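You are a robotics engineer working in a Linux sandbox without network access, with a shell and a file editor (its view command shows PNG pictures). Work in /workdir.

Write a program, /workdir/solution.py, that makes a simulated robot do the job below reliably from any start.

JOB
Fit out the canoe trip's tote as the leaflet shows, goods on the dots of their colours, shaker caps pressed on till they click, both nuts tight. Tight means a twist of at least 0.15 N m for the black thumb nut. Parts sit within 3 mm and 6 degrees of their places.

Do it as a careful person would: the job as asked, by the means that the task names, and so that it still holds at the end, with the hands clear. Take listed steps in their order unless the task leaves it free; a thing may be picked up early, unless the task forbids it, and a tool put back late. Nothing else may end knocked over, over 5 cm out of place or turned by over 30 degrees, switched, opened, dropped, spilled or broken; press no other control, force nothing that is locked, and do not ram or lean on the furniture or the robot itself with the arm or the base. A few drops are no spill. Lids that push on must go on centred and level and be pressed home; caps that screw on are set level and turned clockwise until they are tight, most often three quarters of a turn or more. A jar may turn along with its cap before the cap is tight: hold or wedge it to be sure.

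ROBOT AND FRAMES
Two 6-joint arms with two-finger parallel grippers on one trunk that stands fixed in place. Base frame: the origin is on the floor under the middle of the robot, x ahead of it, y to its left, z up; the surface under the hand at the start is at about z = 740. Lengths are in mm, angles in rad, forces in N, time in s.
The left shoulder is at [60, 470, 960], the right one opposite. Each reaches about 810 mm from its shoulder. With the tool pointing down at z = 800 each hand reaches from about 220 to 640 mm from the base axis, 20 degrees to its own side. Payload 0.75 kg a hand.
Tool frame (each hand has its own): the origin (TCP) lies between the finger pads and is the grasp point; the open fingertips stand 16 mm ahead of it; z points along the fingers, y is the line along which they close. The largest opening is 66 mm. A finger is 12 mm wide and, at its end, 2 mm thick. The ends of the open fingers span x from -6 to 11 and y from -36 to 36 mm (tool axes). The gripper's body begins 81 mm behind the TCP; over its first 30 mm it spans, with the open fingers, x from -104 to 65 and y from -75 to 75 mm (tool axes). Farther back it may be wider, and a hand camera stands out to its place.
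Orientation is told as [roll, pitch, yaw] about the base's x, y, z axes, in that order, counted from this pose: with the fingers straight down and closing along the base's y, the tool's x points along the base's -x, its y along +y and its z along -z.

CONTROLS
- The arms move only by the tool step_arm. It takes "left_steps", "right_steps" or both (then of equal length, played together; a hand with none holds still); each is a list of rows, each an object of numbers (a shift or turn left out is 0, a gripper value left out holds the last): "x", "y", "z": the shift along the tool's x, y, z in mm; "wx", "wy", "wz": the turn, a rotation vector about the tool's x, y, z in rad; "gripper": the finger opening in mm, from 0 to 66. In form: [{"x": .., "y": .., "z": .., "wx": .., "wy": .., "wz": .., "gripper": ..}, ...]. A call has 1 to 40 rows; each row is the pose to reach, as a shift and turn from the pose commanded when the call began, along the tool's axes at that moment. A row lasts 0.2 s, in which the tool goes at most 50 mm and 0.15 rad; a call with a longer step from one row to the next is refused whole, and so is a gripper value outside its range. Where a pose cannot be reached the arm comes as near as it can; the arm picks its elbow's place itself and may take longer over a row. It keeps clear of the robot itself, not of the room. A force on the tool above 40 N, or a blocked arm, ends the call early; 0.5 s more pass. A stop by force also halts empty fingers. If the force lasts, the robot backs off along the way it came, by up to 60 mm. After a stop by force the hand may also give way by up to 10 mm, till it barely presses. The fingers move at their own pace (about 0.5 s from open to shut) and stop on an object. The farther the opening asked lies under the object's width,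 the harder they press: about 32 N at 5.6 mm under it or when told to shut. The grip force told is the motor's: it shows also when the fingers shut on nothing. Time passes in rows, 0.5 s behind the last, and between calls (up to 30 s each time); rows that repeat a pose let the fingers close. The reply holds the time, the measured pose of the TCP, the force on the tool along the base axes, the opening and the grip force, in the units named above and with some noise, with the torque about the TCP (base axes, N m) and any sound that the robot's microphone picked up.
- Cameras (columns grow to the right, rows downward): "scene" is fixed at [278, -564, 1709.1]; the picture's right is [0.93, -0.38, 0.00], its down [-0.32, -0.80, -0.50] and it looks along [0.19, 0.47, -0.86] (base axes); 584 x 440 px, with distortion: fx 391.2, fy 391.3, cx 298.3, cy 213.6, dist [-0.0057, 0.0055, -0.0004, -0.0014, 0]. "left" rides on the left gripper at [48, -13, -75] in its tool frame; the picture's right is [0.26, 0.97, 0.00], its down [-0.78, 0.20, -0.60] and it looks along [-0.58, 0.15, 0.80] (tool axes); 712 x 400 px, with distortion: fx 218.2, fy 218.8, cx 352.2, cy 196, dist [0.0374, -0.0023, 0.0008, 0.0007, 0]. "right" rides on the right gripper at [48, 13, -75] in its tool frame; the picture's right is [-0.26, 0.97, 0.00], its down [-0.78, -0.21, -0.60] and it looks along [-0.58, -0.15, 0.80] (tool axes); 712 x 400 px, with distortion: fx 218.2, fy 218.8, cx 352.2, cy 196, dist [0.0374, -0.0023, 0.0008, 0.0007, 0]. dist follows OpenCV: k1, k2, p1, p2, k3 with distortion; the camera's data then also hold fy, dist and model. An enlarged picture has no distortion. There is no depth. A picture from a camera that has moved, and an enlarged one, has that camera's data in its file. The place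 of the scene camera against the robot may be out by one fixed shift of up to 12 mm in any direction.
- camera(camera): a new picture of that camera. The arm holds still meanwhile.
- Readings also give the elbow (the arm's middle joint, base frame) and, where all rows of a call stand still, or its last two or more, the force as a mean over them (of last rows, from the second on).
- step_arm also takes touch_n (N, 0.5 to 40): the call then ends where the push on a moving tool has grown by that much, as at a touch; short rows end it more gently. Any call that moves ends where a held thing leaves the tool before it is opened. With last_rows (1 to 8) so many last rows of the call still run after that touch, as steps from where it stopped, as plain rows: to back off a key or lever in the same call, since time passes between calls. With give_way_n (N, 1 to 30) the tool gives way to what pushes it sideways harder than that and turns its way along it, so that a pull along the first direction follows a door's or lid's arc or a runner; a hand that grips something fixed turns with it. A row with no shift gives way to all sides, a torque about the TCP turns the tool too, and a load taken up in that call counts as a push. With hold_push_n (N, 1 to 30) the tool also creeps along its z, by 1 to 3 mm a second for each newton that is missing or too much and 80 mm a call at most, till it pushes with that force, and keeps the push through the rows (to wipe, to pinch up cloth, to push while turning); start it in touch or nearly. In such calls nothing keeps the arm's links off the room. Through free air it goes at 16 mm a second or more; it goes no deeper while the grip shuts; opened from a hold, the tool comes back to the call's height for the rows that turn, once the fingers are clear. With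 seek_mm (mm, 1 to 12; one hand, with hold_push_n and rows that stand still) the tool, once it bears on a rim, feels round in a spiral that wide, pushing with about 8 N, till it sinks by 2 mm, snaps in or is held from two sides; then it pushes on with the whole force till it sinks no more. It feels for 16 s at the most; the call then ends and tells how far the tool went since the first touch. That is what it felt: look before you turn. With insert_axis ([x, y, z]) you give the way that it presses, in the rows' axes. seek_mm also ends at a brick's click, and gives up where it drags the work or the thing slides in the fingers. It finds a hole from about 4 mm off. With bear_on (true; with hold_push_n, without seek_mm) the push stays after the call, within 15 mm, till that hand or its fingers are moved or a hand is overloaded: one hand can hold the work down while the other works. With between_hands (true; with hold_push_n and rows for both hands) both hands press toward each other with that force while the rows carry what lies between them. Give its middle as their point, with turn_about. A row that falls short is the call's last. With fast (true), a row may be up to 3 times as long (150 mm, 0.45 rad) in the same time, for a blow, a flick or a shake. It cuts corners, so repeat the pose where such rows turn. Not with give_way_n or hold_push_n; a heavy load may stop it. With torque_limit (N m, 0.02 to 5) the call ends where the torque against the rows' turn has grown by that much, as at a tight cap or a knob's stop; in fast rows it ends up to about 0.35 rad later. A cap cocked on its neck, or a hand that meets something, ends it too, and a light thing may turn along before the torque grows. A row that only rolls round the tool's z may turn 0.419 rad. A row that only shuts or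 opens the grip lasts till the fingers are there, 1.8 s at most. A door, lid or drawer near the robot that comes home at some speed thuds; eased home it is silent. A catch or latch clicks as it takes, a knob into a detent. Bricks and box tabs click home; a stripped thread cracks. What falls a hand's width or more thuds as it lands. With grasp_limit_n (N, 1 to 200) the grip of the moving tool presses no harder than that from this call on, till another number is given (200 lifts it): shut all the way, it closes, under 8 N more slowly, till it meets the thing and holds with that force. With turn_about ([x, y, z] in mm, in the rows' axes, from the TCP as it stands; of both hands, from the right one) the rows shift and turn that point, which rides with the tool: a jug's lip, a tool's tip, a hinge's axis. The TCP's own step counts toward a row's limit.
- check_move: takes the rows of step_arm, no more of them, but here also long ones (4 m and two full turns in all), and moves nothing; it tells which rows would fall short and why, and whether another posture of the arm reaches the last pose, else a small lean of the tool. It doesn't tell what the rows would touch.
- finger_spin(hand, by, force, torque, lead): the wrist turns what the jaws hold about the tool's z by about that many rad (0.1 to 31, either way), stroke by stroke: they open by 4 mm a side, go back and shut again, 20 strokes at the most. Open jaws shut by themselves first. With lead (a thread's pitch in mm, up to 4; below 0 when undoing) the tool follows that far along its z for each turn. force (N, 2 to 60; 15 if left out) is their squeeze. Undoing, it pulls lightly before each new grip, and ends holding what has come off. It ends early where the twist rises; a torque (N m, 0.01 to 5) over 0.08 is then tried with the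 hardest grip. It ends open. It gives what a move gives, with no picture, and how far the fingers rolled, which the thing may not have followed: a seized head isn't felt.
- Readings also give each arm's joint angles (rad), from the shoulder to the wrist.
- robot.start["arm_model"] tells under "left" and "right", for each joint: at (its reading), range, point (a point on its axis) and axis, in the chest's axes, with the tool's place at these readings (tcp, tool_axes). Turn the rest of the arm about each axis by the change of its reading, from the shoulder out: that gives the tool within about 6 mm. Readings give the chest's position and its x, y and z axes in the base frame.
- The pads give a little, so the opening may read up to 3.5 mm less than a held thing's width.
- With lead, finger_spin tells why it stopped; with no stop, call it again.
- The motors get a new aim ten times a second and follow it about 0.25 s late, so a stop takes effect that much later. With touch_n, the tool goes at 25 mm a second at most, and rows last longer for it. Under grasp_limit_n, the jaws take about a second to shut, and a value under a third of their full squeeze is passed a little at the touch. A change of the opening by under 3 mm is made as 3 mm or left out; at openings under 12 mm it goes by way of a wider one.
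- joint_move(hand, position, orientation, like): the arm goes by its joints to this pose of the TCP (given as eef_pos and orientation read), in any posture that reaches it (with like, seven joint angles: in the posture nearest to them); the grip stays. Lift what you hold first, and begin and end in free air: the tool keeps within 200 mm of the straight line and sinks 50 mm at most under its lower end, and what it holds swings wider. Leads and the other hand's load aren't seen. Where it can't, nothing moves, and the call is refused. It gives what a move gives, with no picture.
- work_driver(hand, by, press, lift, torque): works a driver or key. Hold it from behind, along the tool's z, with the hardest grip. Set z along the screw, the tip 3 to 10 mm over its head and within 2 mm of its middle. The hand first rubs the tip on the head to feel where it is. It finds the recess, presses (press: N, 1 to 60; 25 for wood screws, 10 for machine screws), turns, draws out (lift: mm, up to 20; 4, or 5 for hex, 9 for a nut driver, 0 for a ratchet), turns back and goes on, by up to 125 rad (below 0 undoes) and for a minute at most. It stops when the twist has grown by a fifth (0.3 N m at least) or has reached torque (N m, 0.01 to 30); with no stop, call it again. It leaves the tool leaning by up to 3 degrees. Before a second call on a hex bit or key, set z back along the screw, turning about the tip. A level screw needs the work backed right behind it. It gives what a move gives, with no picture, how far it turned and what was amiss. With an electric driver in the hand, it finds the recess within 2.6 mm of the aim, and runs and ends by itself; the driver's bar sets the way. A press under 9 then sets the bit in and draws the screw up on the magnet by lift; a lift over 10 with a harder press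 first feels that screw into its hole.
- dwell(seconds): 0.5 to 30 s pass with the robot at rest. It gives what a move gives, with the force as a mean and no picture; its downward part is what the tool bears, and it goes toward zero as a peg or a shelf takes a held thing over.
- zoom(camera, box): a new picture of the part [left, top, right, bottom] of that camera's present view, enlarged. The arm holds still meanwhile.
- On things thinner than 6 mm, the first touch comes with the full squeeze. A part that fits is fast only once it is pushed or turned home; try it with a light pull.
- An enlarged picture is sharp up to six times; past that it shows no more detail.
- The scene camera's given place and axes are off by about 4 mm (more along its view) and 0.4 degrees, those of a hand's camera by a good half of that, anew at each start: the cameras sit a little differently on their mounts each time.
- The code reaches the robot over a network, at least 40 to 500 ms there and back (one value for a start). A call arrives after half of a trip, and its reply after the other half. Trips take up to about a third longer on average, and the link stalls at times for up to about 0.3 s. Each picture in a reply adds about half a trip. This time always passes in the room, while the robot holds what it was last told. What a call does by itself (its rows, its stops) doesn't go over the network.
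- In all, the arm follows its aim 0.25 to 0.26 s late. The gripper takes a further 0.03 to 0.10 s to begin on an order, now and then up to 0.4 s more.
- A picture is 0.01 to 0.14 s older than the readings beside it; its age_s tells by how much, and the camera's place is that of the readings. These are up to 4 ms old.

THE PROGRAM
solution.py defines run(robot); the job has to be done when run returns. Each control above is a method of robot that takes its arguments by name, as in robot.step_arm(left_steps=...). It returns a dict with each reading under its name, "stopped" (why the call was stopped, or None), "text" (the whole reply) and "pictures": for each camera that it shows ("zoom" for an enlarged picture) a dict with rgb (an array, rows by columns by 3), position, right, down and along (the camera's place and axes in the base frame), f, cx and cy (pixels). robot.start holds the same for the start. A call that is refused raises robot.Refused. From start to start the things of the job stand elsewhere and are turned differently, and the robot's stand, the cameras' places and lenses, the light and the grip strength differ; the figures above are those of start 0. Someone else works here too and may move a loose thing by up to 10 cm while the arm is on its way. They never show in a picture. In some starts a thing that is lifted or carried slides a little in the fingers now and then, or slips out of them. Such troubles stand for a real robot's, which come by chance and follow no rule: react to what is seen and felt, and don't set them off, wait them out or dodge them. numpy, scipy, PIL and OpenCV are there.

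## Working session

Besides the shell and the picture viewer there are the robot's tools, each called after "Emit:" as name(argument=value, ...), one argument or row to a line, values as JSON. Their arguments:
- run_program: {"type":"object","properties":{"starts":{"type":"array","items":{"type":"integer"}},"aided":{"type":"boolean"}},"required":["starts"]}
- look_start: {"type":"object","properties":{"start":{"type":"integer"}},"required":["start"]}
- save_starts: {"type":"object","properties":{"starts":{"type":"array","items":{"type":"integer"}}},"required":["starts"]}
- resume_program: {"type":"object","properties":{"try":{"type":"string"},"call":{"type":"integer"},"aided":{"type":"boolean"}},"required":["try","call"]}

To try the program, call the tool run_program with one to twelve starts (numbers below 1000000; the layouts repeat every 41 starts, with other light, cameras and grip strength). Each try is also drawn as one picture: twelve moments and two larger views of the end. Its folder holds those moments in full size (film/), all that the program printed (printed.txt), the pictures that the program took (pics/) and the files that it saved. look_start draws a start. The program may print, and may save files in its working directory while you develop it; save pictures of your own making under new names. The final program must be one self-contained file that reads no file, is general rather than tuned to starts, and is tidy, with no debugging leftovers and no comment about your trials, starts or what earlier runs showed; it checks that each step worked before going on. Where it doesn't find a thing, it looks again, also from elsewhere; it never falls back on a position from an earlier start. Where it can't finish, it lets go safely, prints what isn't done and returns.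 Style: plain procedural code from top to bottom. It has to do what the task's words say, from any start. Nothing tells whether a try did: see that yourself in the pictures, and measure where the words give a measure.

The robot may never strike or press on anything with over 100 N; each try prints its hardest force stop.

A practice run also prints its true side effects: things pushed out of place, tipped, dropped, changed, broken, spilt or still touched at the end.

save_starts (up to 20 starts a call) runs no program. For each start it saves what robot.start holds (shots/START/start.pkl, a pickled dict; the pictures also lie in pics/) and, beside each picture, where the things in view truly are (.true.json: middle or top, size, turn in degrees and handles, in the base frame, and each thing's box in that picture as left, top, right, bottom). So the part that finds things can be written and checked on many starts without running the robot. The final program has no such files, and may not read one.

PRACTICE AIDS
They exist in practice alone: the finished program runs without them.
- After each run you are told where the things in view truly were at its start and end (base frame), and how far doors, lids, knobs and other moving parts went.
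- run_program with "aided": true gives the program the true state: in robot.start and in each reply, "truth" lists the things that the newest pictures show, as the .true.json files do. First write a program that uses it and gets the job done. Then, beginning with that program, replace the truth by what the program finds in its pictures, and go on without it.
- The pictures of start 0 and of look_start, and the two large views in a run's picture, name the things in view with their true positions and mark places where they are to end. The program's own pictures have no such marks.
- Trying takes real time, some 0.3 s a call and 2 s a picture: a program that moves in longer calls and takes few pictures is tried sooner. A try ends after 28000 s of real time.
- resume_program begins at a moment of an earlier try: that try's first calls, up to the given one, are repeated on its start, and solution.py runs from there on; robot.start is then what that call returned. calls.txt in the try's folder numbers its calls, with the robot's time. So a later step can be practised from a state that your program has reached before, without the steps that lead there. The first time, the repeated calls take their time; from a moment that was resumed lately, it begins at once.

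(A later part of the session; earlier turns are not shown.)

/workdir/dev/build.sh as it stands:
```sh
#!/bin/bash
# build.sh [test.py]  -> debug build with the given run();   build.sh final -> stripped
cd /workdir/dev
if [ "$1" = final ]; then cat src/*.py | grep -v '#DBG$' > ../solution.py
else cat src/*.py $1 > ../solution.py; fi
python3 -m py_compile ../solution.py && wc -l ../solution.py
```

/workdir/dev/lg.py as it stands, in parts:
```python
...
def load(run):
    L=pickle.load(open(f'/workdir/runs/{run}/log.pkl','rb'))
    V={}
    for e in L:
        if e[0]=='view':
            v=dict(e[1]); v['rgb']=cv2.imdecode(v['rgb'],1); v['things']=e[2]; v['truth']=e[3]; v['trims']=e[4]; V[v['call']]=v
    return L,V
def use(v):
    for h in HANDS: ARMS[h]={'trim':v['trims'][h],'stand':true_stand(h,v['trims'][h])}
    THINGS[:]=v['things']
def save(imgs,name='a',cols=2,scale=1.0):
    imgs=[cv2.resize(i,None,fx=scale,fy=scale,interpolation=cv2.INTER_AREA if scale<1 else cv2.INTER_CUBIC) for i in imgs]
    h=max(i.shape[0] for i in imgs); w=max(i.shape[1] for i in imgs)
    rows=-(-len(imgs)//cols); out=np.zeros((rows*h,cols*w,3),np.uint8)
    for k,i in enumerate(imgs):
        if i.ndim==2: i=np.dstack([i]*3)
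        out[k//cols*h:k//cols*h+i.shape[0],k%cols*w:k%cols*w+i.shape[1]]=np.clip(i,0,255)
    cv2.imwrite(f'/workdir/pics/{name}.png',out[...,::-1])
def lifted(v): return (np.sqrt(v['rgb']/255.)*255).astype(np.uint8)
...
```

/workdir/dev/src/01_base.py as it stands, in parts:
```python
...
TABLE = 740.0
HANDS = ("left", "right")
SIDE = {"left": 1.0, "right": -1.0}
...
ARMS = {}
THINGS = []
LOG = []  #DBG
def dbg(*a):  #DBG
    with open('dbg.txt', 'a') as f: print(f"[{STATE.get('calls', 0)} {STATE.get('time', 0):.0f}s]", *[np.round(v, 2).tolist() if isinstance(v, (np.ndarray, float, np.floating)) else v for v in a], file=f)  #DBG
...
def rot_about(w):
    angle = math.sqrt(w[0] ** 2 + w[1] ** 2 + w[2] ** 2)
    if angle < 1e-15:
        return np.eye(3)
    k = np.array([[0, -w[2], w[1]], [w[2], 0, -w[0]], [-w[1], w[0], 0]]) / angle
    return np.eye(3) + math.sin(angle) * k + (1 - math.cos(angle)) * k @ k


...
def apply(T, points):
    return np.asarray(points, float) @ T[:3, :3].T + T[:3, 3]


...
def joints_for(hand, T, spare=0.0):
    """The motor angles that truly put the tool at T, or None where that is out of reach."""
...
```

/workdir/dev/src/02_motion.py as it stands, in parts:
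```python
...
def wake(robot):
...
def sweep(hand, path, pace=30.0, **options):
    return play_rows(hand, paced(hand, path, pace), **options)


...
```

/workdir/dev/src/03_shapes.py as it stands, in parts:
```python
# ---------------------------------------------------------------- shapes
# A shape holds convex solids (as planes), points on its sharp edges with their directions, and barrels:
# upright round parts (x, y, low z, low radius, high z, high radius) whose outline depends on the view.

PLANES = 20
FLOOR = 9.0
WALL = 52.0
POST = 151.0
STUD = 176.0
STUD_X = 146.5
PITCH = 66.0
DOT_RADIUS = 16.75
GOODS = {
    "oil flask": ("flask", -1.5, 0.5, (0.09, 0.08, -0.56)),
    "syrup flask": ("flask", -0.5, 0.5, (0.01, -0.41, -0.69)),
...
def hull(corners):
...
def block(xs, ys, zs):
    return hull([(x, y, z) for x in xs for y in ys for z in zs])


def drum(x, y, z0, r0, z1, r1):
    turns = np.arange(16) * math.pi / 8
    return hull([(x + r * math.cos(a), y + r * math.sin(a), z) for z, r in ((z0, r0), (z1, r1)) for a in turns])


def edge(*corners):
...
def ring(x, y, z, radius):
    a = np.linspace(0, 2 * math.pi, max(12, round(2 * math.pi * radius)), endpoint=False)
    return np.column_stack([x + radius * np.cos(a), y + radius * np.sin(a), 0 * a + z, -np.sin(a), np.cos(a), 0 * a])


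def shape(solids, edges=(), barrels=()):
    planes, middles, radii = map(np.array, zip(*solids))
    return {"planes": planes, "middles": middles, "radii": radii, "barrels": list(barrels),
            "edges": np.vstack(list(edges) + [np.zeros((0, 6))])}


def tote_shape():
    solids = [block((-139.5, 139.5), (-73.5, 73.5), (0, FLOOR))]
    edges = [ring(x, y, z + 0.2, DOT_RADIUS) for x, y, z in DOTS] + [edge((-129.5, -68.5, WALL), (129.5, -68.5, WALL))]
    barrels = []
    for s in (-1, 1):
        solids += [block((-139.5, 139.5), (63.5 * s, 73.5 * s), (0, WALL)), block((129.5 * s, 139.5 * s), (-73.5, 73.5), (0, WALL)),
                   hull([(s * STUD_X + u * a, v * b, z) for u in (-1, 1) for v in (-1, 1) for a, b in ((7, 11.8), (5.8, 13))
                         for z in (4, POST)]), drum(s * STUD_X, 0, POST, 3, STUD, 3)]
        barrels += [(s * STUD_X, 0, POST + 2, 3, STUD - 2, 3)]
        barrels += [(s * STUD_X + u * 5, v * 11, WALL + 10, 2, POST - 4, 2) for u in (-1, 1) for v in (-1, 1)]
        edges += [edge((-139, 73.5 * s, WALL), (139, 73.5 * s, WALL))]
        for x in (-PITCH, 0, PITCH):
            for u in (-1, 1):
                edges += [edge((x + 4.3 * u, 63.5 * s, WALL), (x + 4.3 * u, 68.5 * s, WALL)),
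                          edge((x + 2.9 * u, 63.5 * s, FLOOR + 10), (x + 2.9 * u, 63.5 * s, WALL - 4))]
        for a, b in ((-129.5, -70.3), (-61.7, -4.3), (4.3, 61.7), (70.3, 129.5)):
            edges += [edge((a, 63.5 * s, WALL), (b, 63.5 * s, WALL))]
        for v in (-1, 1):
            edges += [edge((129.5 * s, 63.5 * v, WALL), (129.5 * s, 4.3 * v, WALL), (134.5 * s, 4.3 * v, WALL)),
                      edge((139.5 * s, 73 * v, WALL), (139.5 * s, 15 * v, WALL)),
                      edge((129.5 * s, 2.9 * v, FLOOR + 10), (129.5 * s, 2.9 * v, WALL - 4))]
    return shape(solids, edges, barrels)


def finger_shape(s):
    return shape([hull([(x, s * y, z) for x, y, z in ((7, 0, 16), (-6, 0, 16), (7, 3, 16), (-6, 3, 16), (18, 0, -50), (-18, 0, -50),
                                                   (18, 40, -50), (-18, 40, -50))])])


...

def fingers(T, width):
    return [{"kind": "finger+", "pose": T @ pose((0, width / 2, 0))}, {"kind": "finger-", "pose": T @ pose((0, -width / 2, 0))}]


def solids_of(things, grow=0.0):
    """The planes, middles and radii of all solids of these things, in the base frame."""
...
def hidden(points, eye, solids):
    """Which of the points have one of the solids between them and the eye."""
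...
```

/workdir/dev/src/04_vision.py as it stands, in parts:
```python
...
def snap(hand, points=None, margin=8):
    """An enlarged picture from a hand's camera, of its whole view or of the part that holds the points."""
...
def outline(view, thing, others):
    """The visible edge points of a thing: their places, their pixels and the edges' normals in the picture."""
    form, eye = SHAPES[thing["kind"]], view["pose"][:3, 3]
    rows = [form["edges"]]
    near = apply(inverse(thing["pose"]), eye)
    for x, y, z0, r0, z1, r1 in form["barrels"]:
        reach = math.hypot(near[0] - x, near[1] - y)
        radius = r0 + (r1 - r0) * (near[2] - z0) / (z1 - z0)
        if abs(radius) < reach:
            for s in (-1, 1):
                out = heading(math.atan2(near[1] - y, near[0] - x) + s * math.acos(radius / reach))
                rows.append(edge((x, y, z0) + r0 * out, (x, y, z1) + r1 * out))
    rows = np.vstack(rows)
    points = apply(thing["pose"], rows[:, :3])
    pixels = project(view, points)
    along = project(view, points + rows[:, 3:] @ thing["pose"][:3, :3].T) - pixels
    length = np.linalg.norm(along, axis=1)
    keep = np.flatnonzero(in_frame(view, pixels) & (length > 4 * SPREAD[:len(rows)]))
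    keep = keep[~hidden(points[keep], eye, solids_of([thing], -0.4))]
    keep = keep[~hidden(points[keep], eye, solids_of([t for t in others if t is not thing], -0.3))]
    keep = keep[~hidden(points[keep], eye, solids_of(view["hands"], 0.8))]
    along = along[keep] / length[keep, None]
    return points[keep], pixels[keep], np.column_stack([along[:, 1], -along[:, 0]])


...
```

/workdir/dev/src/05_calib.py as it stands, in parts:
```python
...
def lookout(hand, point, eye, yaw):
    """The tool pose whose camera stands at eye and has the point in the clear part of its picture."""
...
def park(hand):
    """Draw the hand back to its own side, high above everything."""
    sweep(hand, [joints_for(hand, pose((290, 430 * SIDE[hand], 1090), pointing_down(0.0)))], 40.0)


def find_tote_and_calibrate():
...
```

View /workdir/pics/a.png

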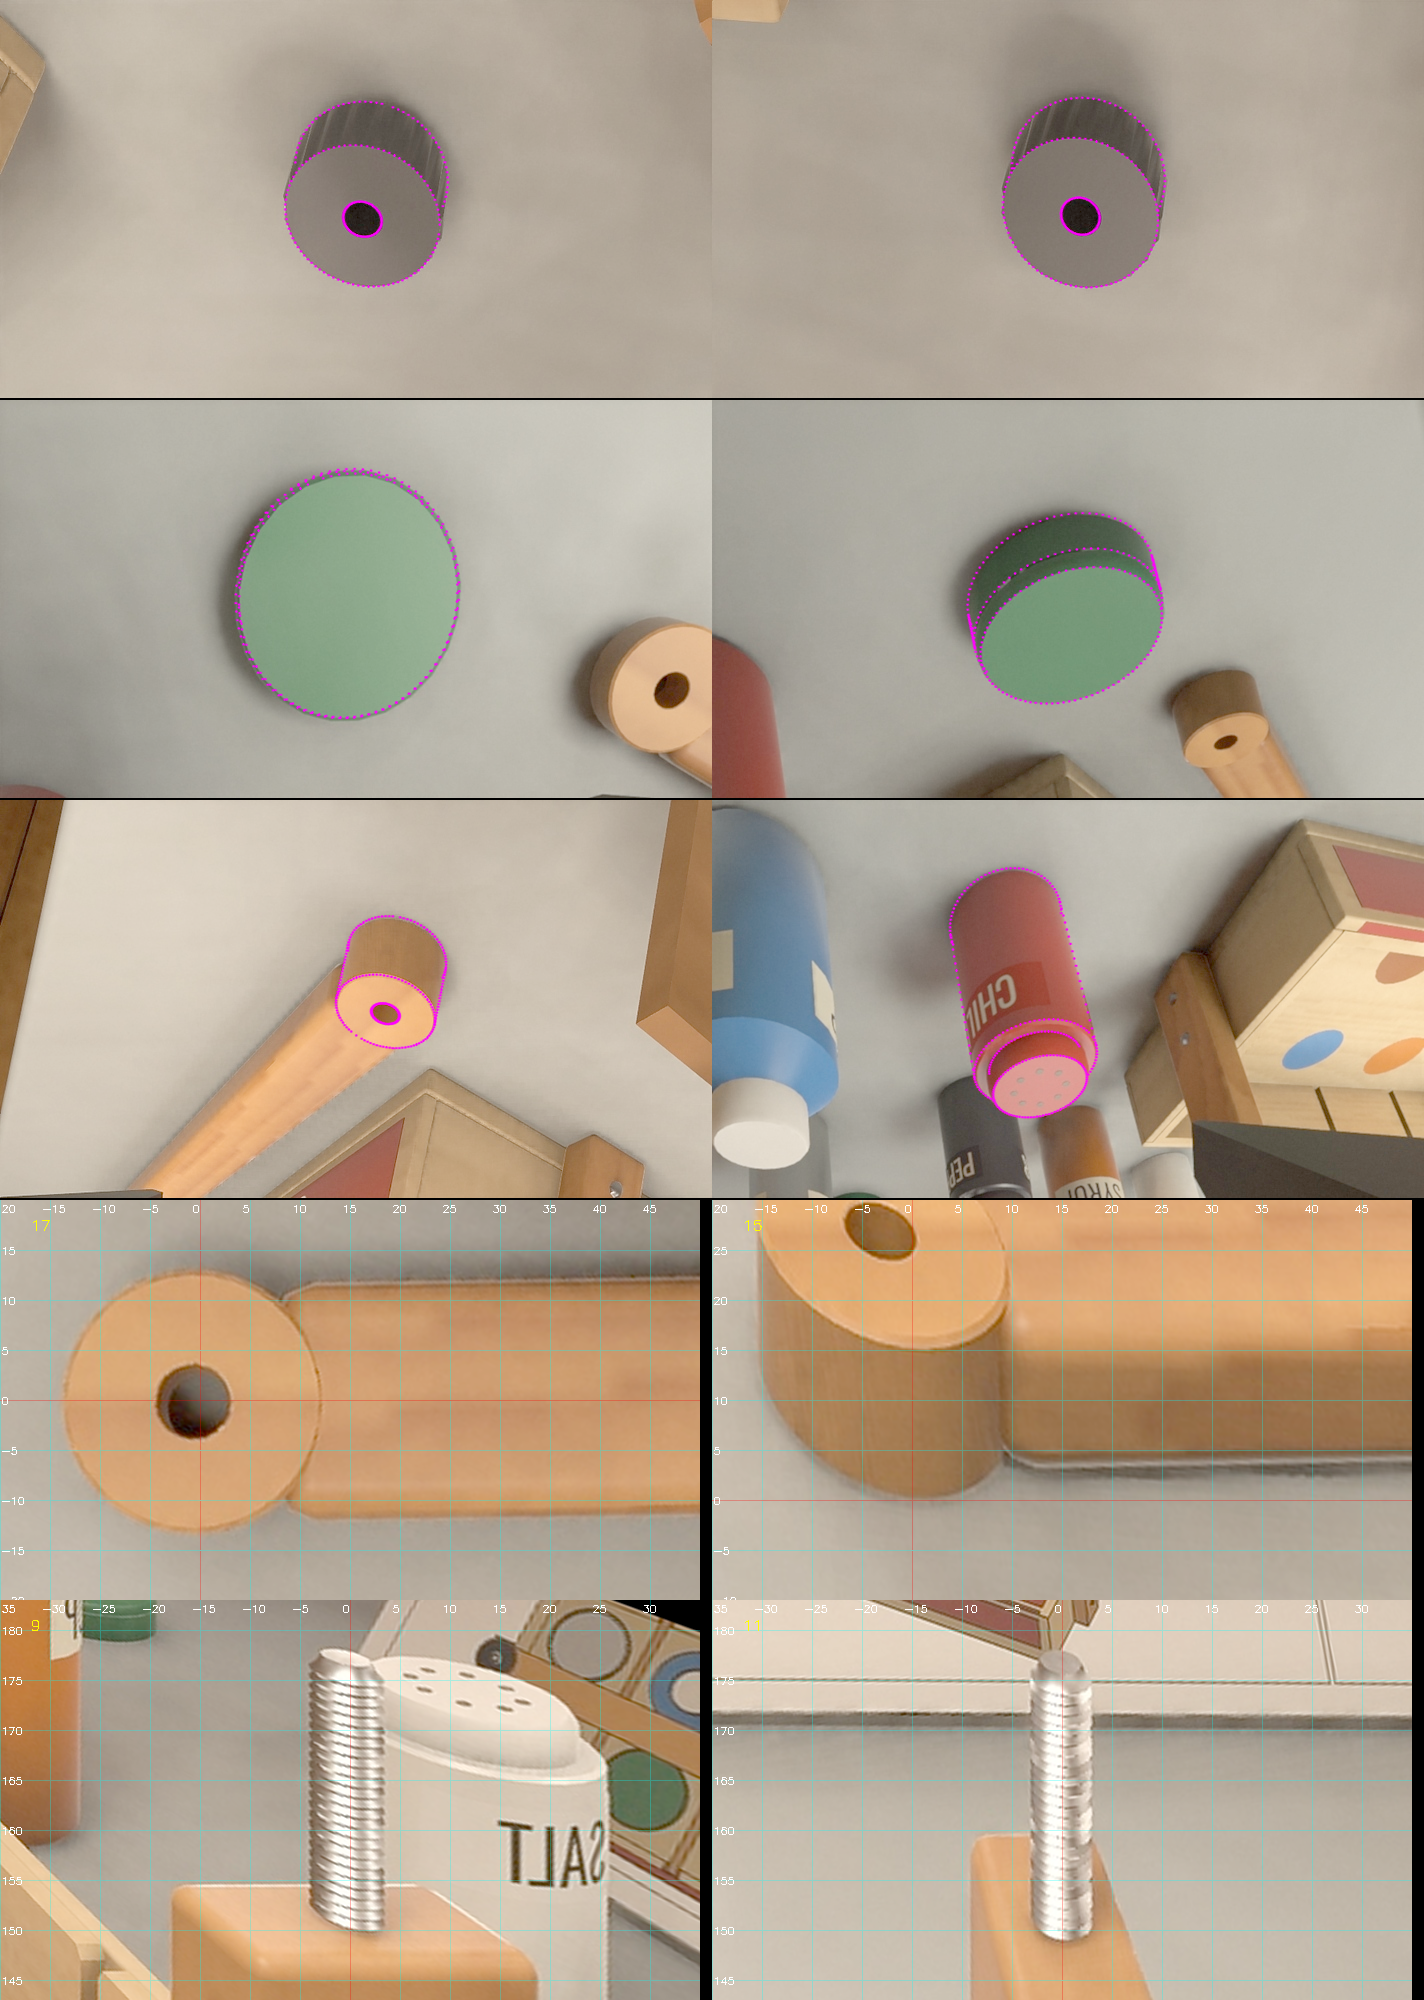

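```bash
cd /workdir/dev; python3 - <<'EOF'
p='src/03_shapes.py'; s=open(p).read()
s=s.replace('''# A shape holds convex solids (as planes), points on its sharp edges with their directions, and barrels:
# upright round parts (x, y, low z, low radius, high z, high radius) whose outline depends on the view.''','''# A shape holds convex solids (as planes), points on its sharp edges with their directions, and barrels:
# round parts (one end, its radius, the other end, its radius) whose outline depends on the view.''')
s=s.replace("barrels += [(s * STUD_X, 0, POST + 2, 3, STUD - 2, 3)]","barrels += [((s * STUD_X, 0, POST + 2), 2.9, (s * STUD_X, 0, STUD - 2), 2.9)]")
s=s.replace("barrels += [(s * STUD_X + u * 5, v * 11, WALL + 10, 2, POST - 4, 2) for u in (-1, 1) for v in (-1, 1)]",
"barrels += [((s * STUD_X + u, v, WALL + 10), 2, (s * STUD_X + u, v, POST - 4), 2) for u in (-5, 5) for v in (-11, 11)]")
a=s.index("def finger_shape(s):"); b=s.index("def fingers(T, width):")
s=s[:a]+'''def turned_shape(profile, rings):
    """A round thing, from the (height, radius) corners of its profile and those that show as rings."""
    parts = [(z0, r0, z1, r1) for (z0, r0), (z1, r1) in zip(profile, profile[1:]) if z1 > z0]
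    return shape([drum(0, 0, *part) for part in parts], [ring(0, 0, z, r) for z, r in rings],
                 [((0, 0, z0), r0, (0, 0, z1), r1) for z0, r0, z1, r1 in parts if z1 - z0 > 8])


def divider_shape(half, slots, mouth):
    """A divider whose slots open toward its top (mouth 1) or its foot (mouth -1)."""
    open_z, root_z, shut_z = 30 + 29.8 * mouth, 30 - 0.5 * mouth, 30 - 29.8 * mouth
    ends = [-half] + [x + d for x in slots for d in (-2.9, 2.9)] + [half]
    solids = [block((-half, half), (-2.5, 2.5), (shut_z, root_z))]
    solids += [block(span, (-2.5, 2.5), (shut_z, open_z)) for span in zip(ends[::2], ends[1::2])]
    edges = [edge((x, -2.5, 59.8), (x, 2.5, 59.8)) for x in (-half, half)]
    for y in (-2.5, 2.5):
        edges += [edge((-half + 2, y, shut_z), (half - 2, y, shut_z))]
        edges += [edge((a + 2, y, open_z), (b - 2, y, open_z)) for a, b in zip(ends[::2], ends[1::2])]
        edges += [edge((x, y, 2), (x, y, 59.8)) for x in (-half, half)]
        edges += [edge((x, y, root_z), (x, y, open_z - 2 * mouth)) for x in ends[1:-1]]
    return shape(solids, edges)


def bar_shape():
    solids = [hull([(x, s * y, 8 + t * z) for x in (-136, 136) for s in (-1, 1) for t in (-1, 1) for y, z in ((11.2, 5), (9.2, 7))])]
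    barrels = [((-130, y, z), 3, (130, y, z), 3) for y in (-8.2, 8.2) for z in (4, 12)]
    edges = []
    for x in (-STUD_X, STUD_X):
        solids.append(drum(x, 0, 0, 13, 16, 13))
        barrels.append(((x, 0, 0), 12.9, (x, 0, 16), 12.9))
        edges += [ring(x, 0, 0, 12.9), ring(x, 0, 16, 12.9)] + [ring(x, 0, 16, 3.67)] * 2
    return shape(solids, edges, barrels)


def finger_shape(s):
    rows = ((16.5, -2, 8.5, 0, 2), (-35, -21, 23, 4.5, 24.5), (-50, -28, 31, 6, 27), (-72, -28, 31, 7, 28))
    return shape([hull([(x, s * y, z) for z, x0, x1, y0, y1 in rows for x in (x0, x1) for y in (y0, y1)])])


SHAPES = {
    "tote": tote_shape(),
    "long divider": divider_shape(133.8, (-PITCH, 0, PITCH), 1),
    "short divider": divider_shape(67.9, (0,), -1),
    "rack": shape([block((-76, 76), (-24, 144), (0, 8))]
                  + [block((28 * s, 52 * s), (y + 3.3 * t, y + 8.3 * t), (0, 22))
                     for s in (-1, 1) for t in (-1, 1) for y in RACK_ROWS]),
    "bar": bar_shape(),
    "shaker": turned_shape([(0, 23.9), (73.8, 23.9), (73.8, 18), (84, 18)], [(0, 23.9), (73.8, 23.9), (73.8, 18), (84, 18)]),
    "flask": turned_shape([(0, 24.3), (88, 24.3), (100, 13.3), (114, 13.2)], [(0, 24.3), (88, 24.3), (100, 13.3), (114, 13.2)]),
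    "tin": turned_shape([(0, 23.3), (84, 23.3), (84, 23.5), (93.5, 23.5), (95, 22)], [(0, 23.3), (84, 23.5), (95, 22)]),
    "cap": turned_shape([(0, 23.8), (10, 23.8), (10, 22.9), (14, 22.9)], [(0, 23.8), (14, 22.9)]),
    "nut": turned_shape([(0, 13.7), (12, 13.6)], [(0, 13.7), (12, 13.5), (12, 3.37), (12, 3.37)]),
    "finger+": finger_shape(1),
    "finger-": finger_shape(-1),
}


'''+s[b:]
s=s.replace("DOT_RADIUS = 16.75\n","DOT_RADIUS = 16.75\nRACK_ROWS = (0.0, 40.0, 80.0, 120.0)\n")
s=s.replace("PLANES = 20","PLANES = 20")
open(p,'w').write(s)
p='src/04_vision.py'; s=open(p).read()
a=s.index("    for x, y, z0, r0, z1, r1 in form[\"barrels\"]:"); b=s.index("    rows = np.vstack(rows)")
s=s[:a]+'''    for a, ra, b, rb in form["barrels"]:
        axis = np.subtract(b, a)
        share = (near - a) @ axis / (axis @ axis)
        aside = near - a - share * axis
        reach, radius = np.linalg.norm(aside), ra + (rb - ra) * share
        if abs(radius) < reach:
            for s in (-1, 1):
                out = rot_about(axis / np.linalg.norm(axis) * s * math.acos(radius / reach)) @ aside / reach
                rows.append(edge(a + ra * out, b + rb * out))
'''+s[b:]
open(p,'w').write(s)
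EOF
cat > src/06_survey.py <<'EOF'
# ---------------------------------------------------------------- finding the loose things

SURVEY = (((250, 430), (280, 460), 0.0), ((330, 330), (470, 600), 0.9), ((330, 440), (470, 450), 0.0),
          ((410, 400), (690, 430), 0.0), ((370, 470), (480, 240), -1.1), ((390, 200), (700, 130), -0.1),
          ((340, 170), (500, 130), 0.0), ((270, 140), (290, 130), 0.0))


def survey_views():
    """Pictures of the whole table from both hands."""
    views = []
    for hand in HANDS:
        s = SIDE[hand]
        for (ex, ey), (x, y), yaw in SURVEY:
            T = lookout(hand, (x, s * y, TABLE), np.array([ex, s * ey, 1160.0]), s * yaw)
            q = joints_for(hand, T)
            if q is not None:
                sweep(hand, [q], 40.0)
                views.append(snap(hand, apply(T, [(x, y, 350) for x in (-70, 150) for y in (-300, 300)])))
            else: dbg('survey pose out of reach', hand, ex, ey)  #DBG
        park(hand)
    return views


EOF
cat > u4.py <<'EOF'


def run(robot):
    wake(robot)
    try:
        tote = find_tote_and_calibrate()
        LOG[:] = LOG[-3:]
        views = survey_views()
        LOG.append(('survey', [v['call'] for v in views]))
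        LOG.append(('scene', robot.zoom(camera='scene', box=[0, 0, 584, 440])['pictures']['zoom']))
        pickle.dump((ARMS, THINGS), open('state.pkl', 'wb'))
    finally:
        pickle.dump(LOG, open('log.pkl', 'wb'))
EOF
./build.sh u4.py && python3 - <<'EOF'
from lg import *
L,V=load('012_start0'); L1,V1=load('011_start0')
ims=[]
for v in (V[17],V[26],V1[73] if 73 in V1 else V1[71],V1[85]):
    use(v); u,w=np.meshgrid(np.arange(0,712,2.),np.arange(0,400,2.))
    rays=np.c_[(u.ravel()-v['cx'])/v['f'],(w.ravel()-v['cy'])/v['f'],np.ones(u.size)]
    m=hidden(apply(v['pose'],200*rays),v['pose'][:3,3],solids_of(v['hands'][:2])).reshape(u.shape).astype(np.uint8)
    im=lifted(v); c,_=cv2.findContours(m,cv2.RETR_LIST,cv2.CHAIN_APPROX_NONE); cv2.drawContours(im,[k*2 for k in c],-1,(255,0,255),1); ims.append(im)
save(ims,'a',2)
EOF
```

```text
939 ../solution.py
```

View /workdir/pics/a.png

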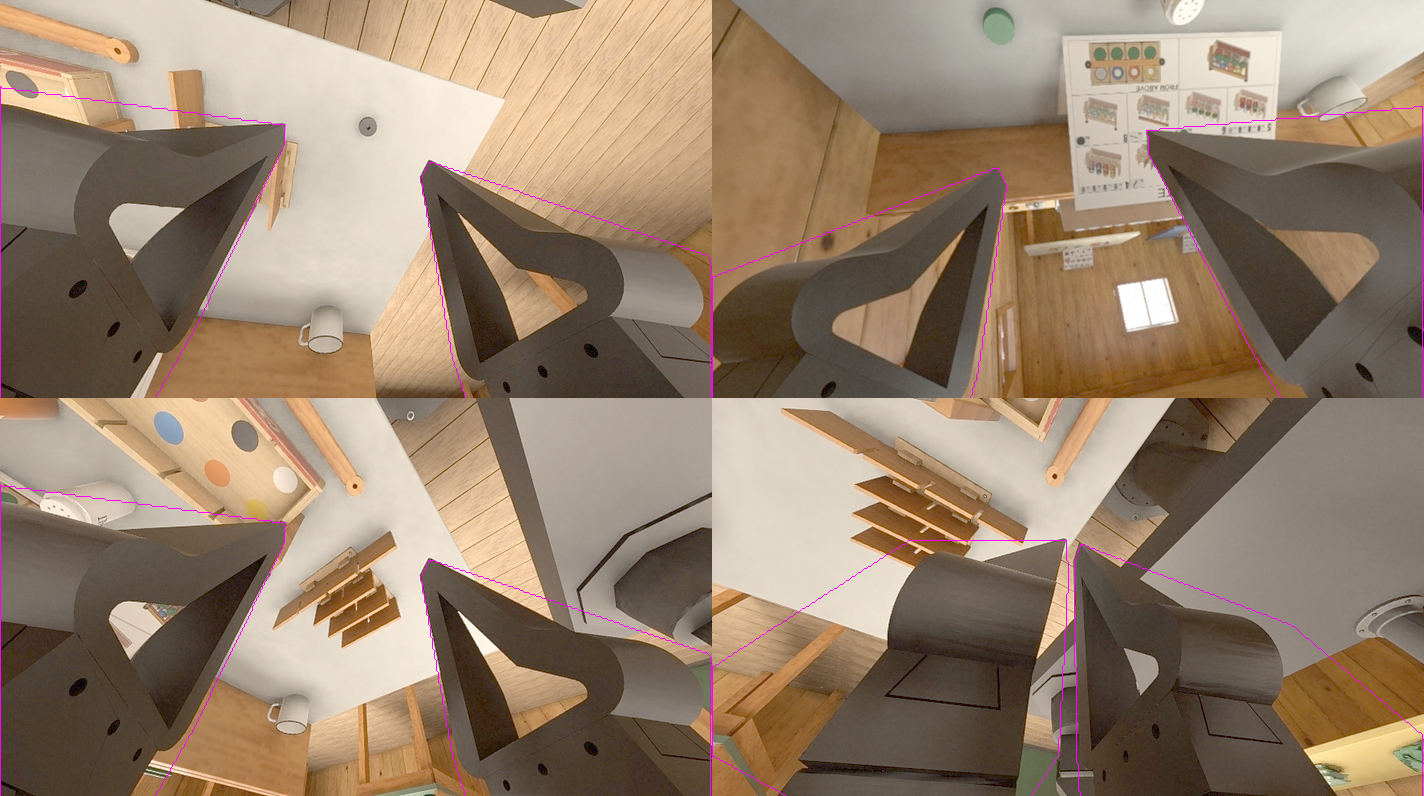

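```bash
cd /workdir/dev; sed -i 's/(-50, -28, 31, 6, 27), (-72, -28, 31, 7, 28))/(-50, -27, 30, 6.5, 27), (-72, -25, 25, 7.5, 28))/' src/03_shapes.py; ./build.sh u4.py
```

```text
939 ../solution.py
```

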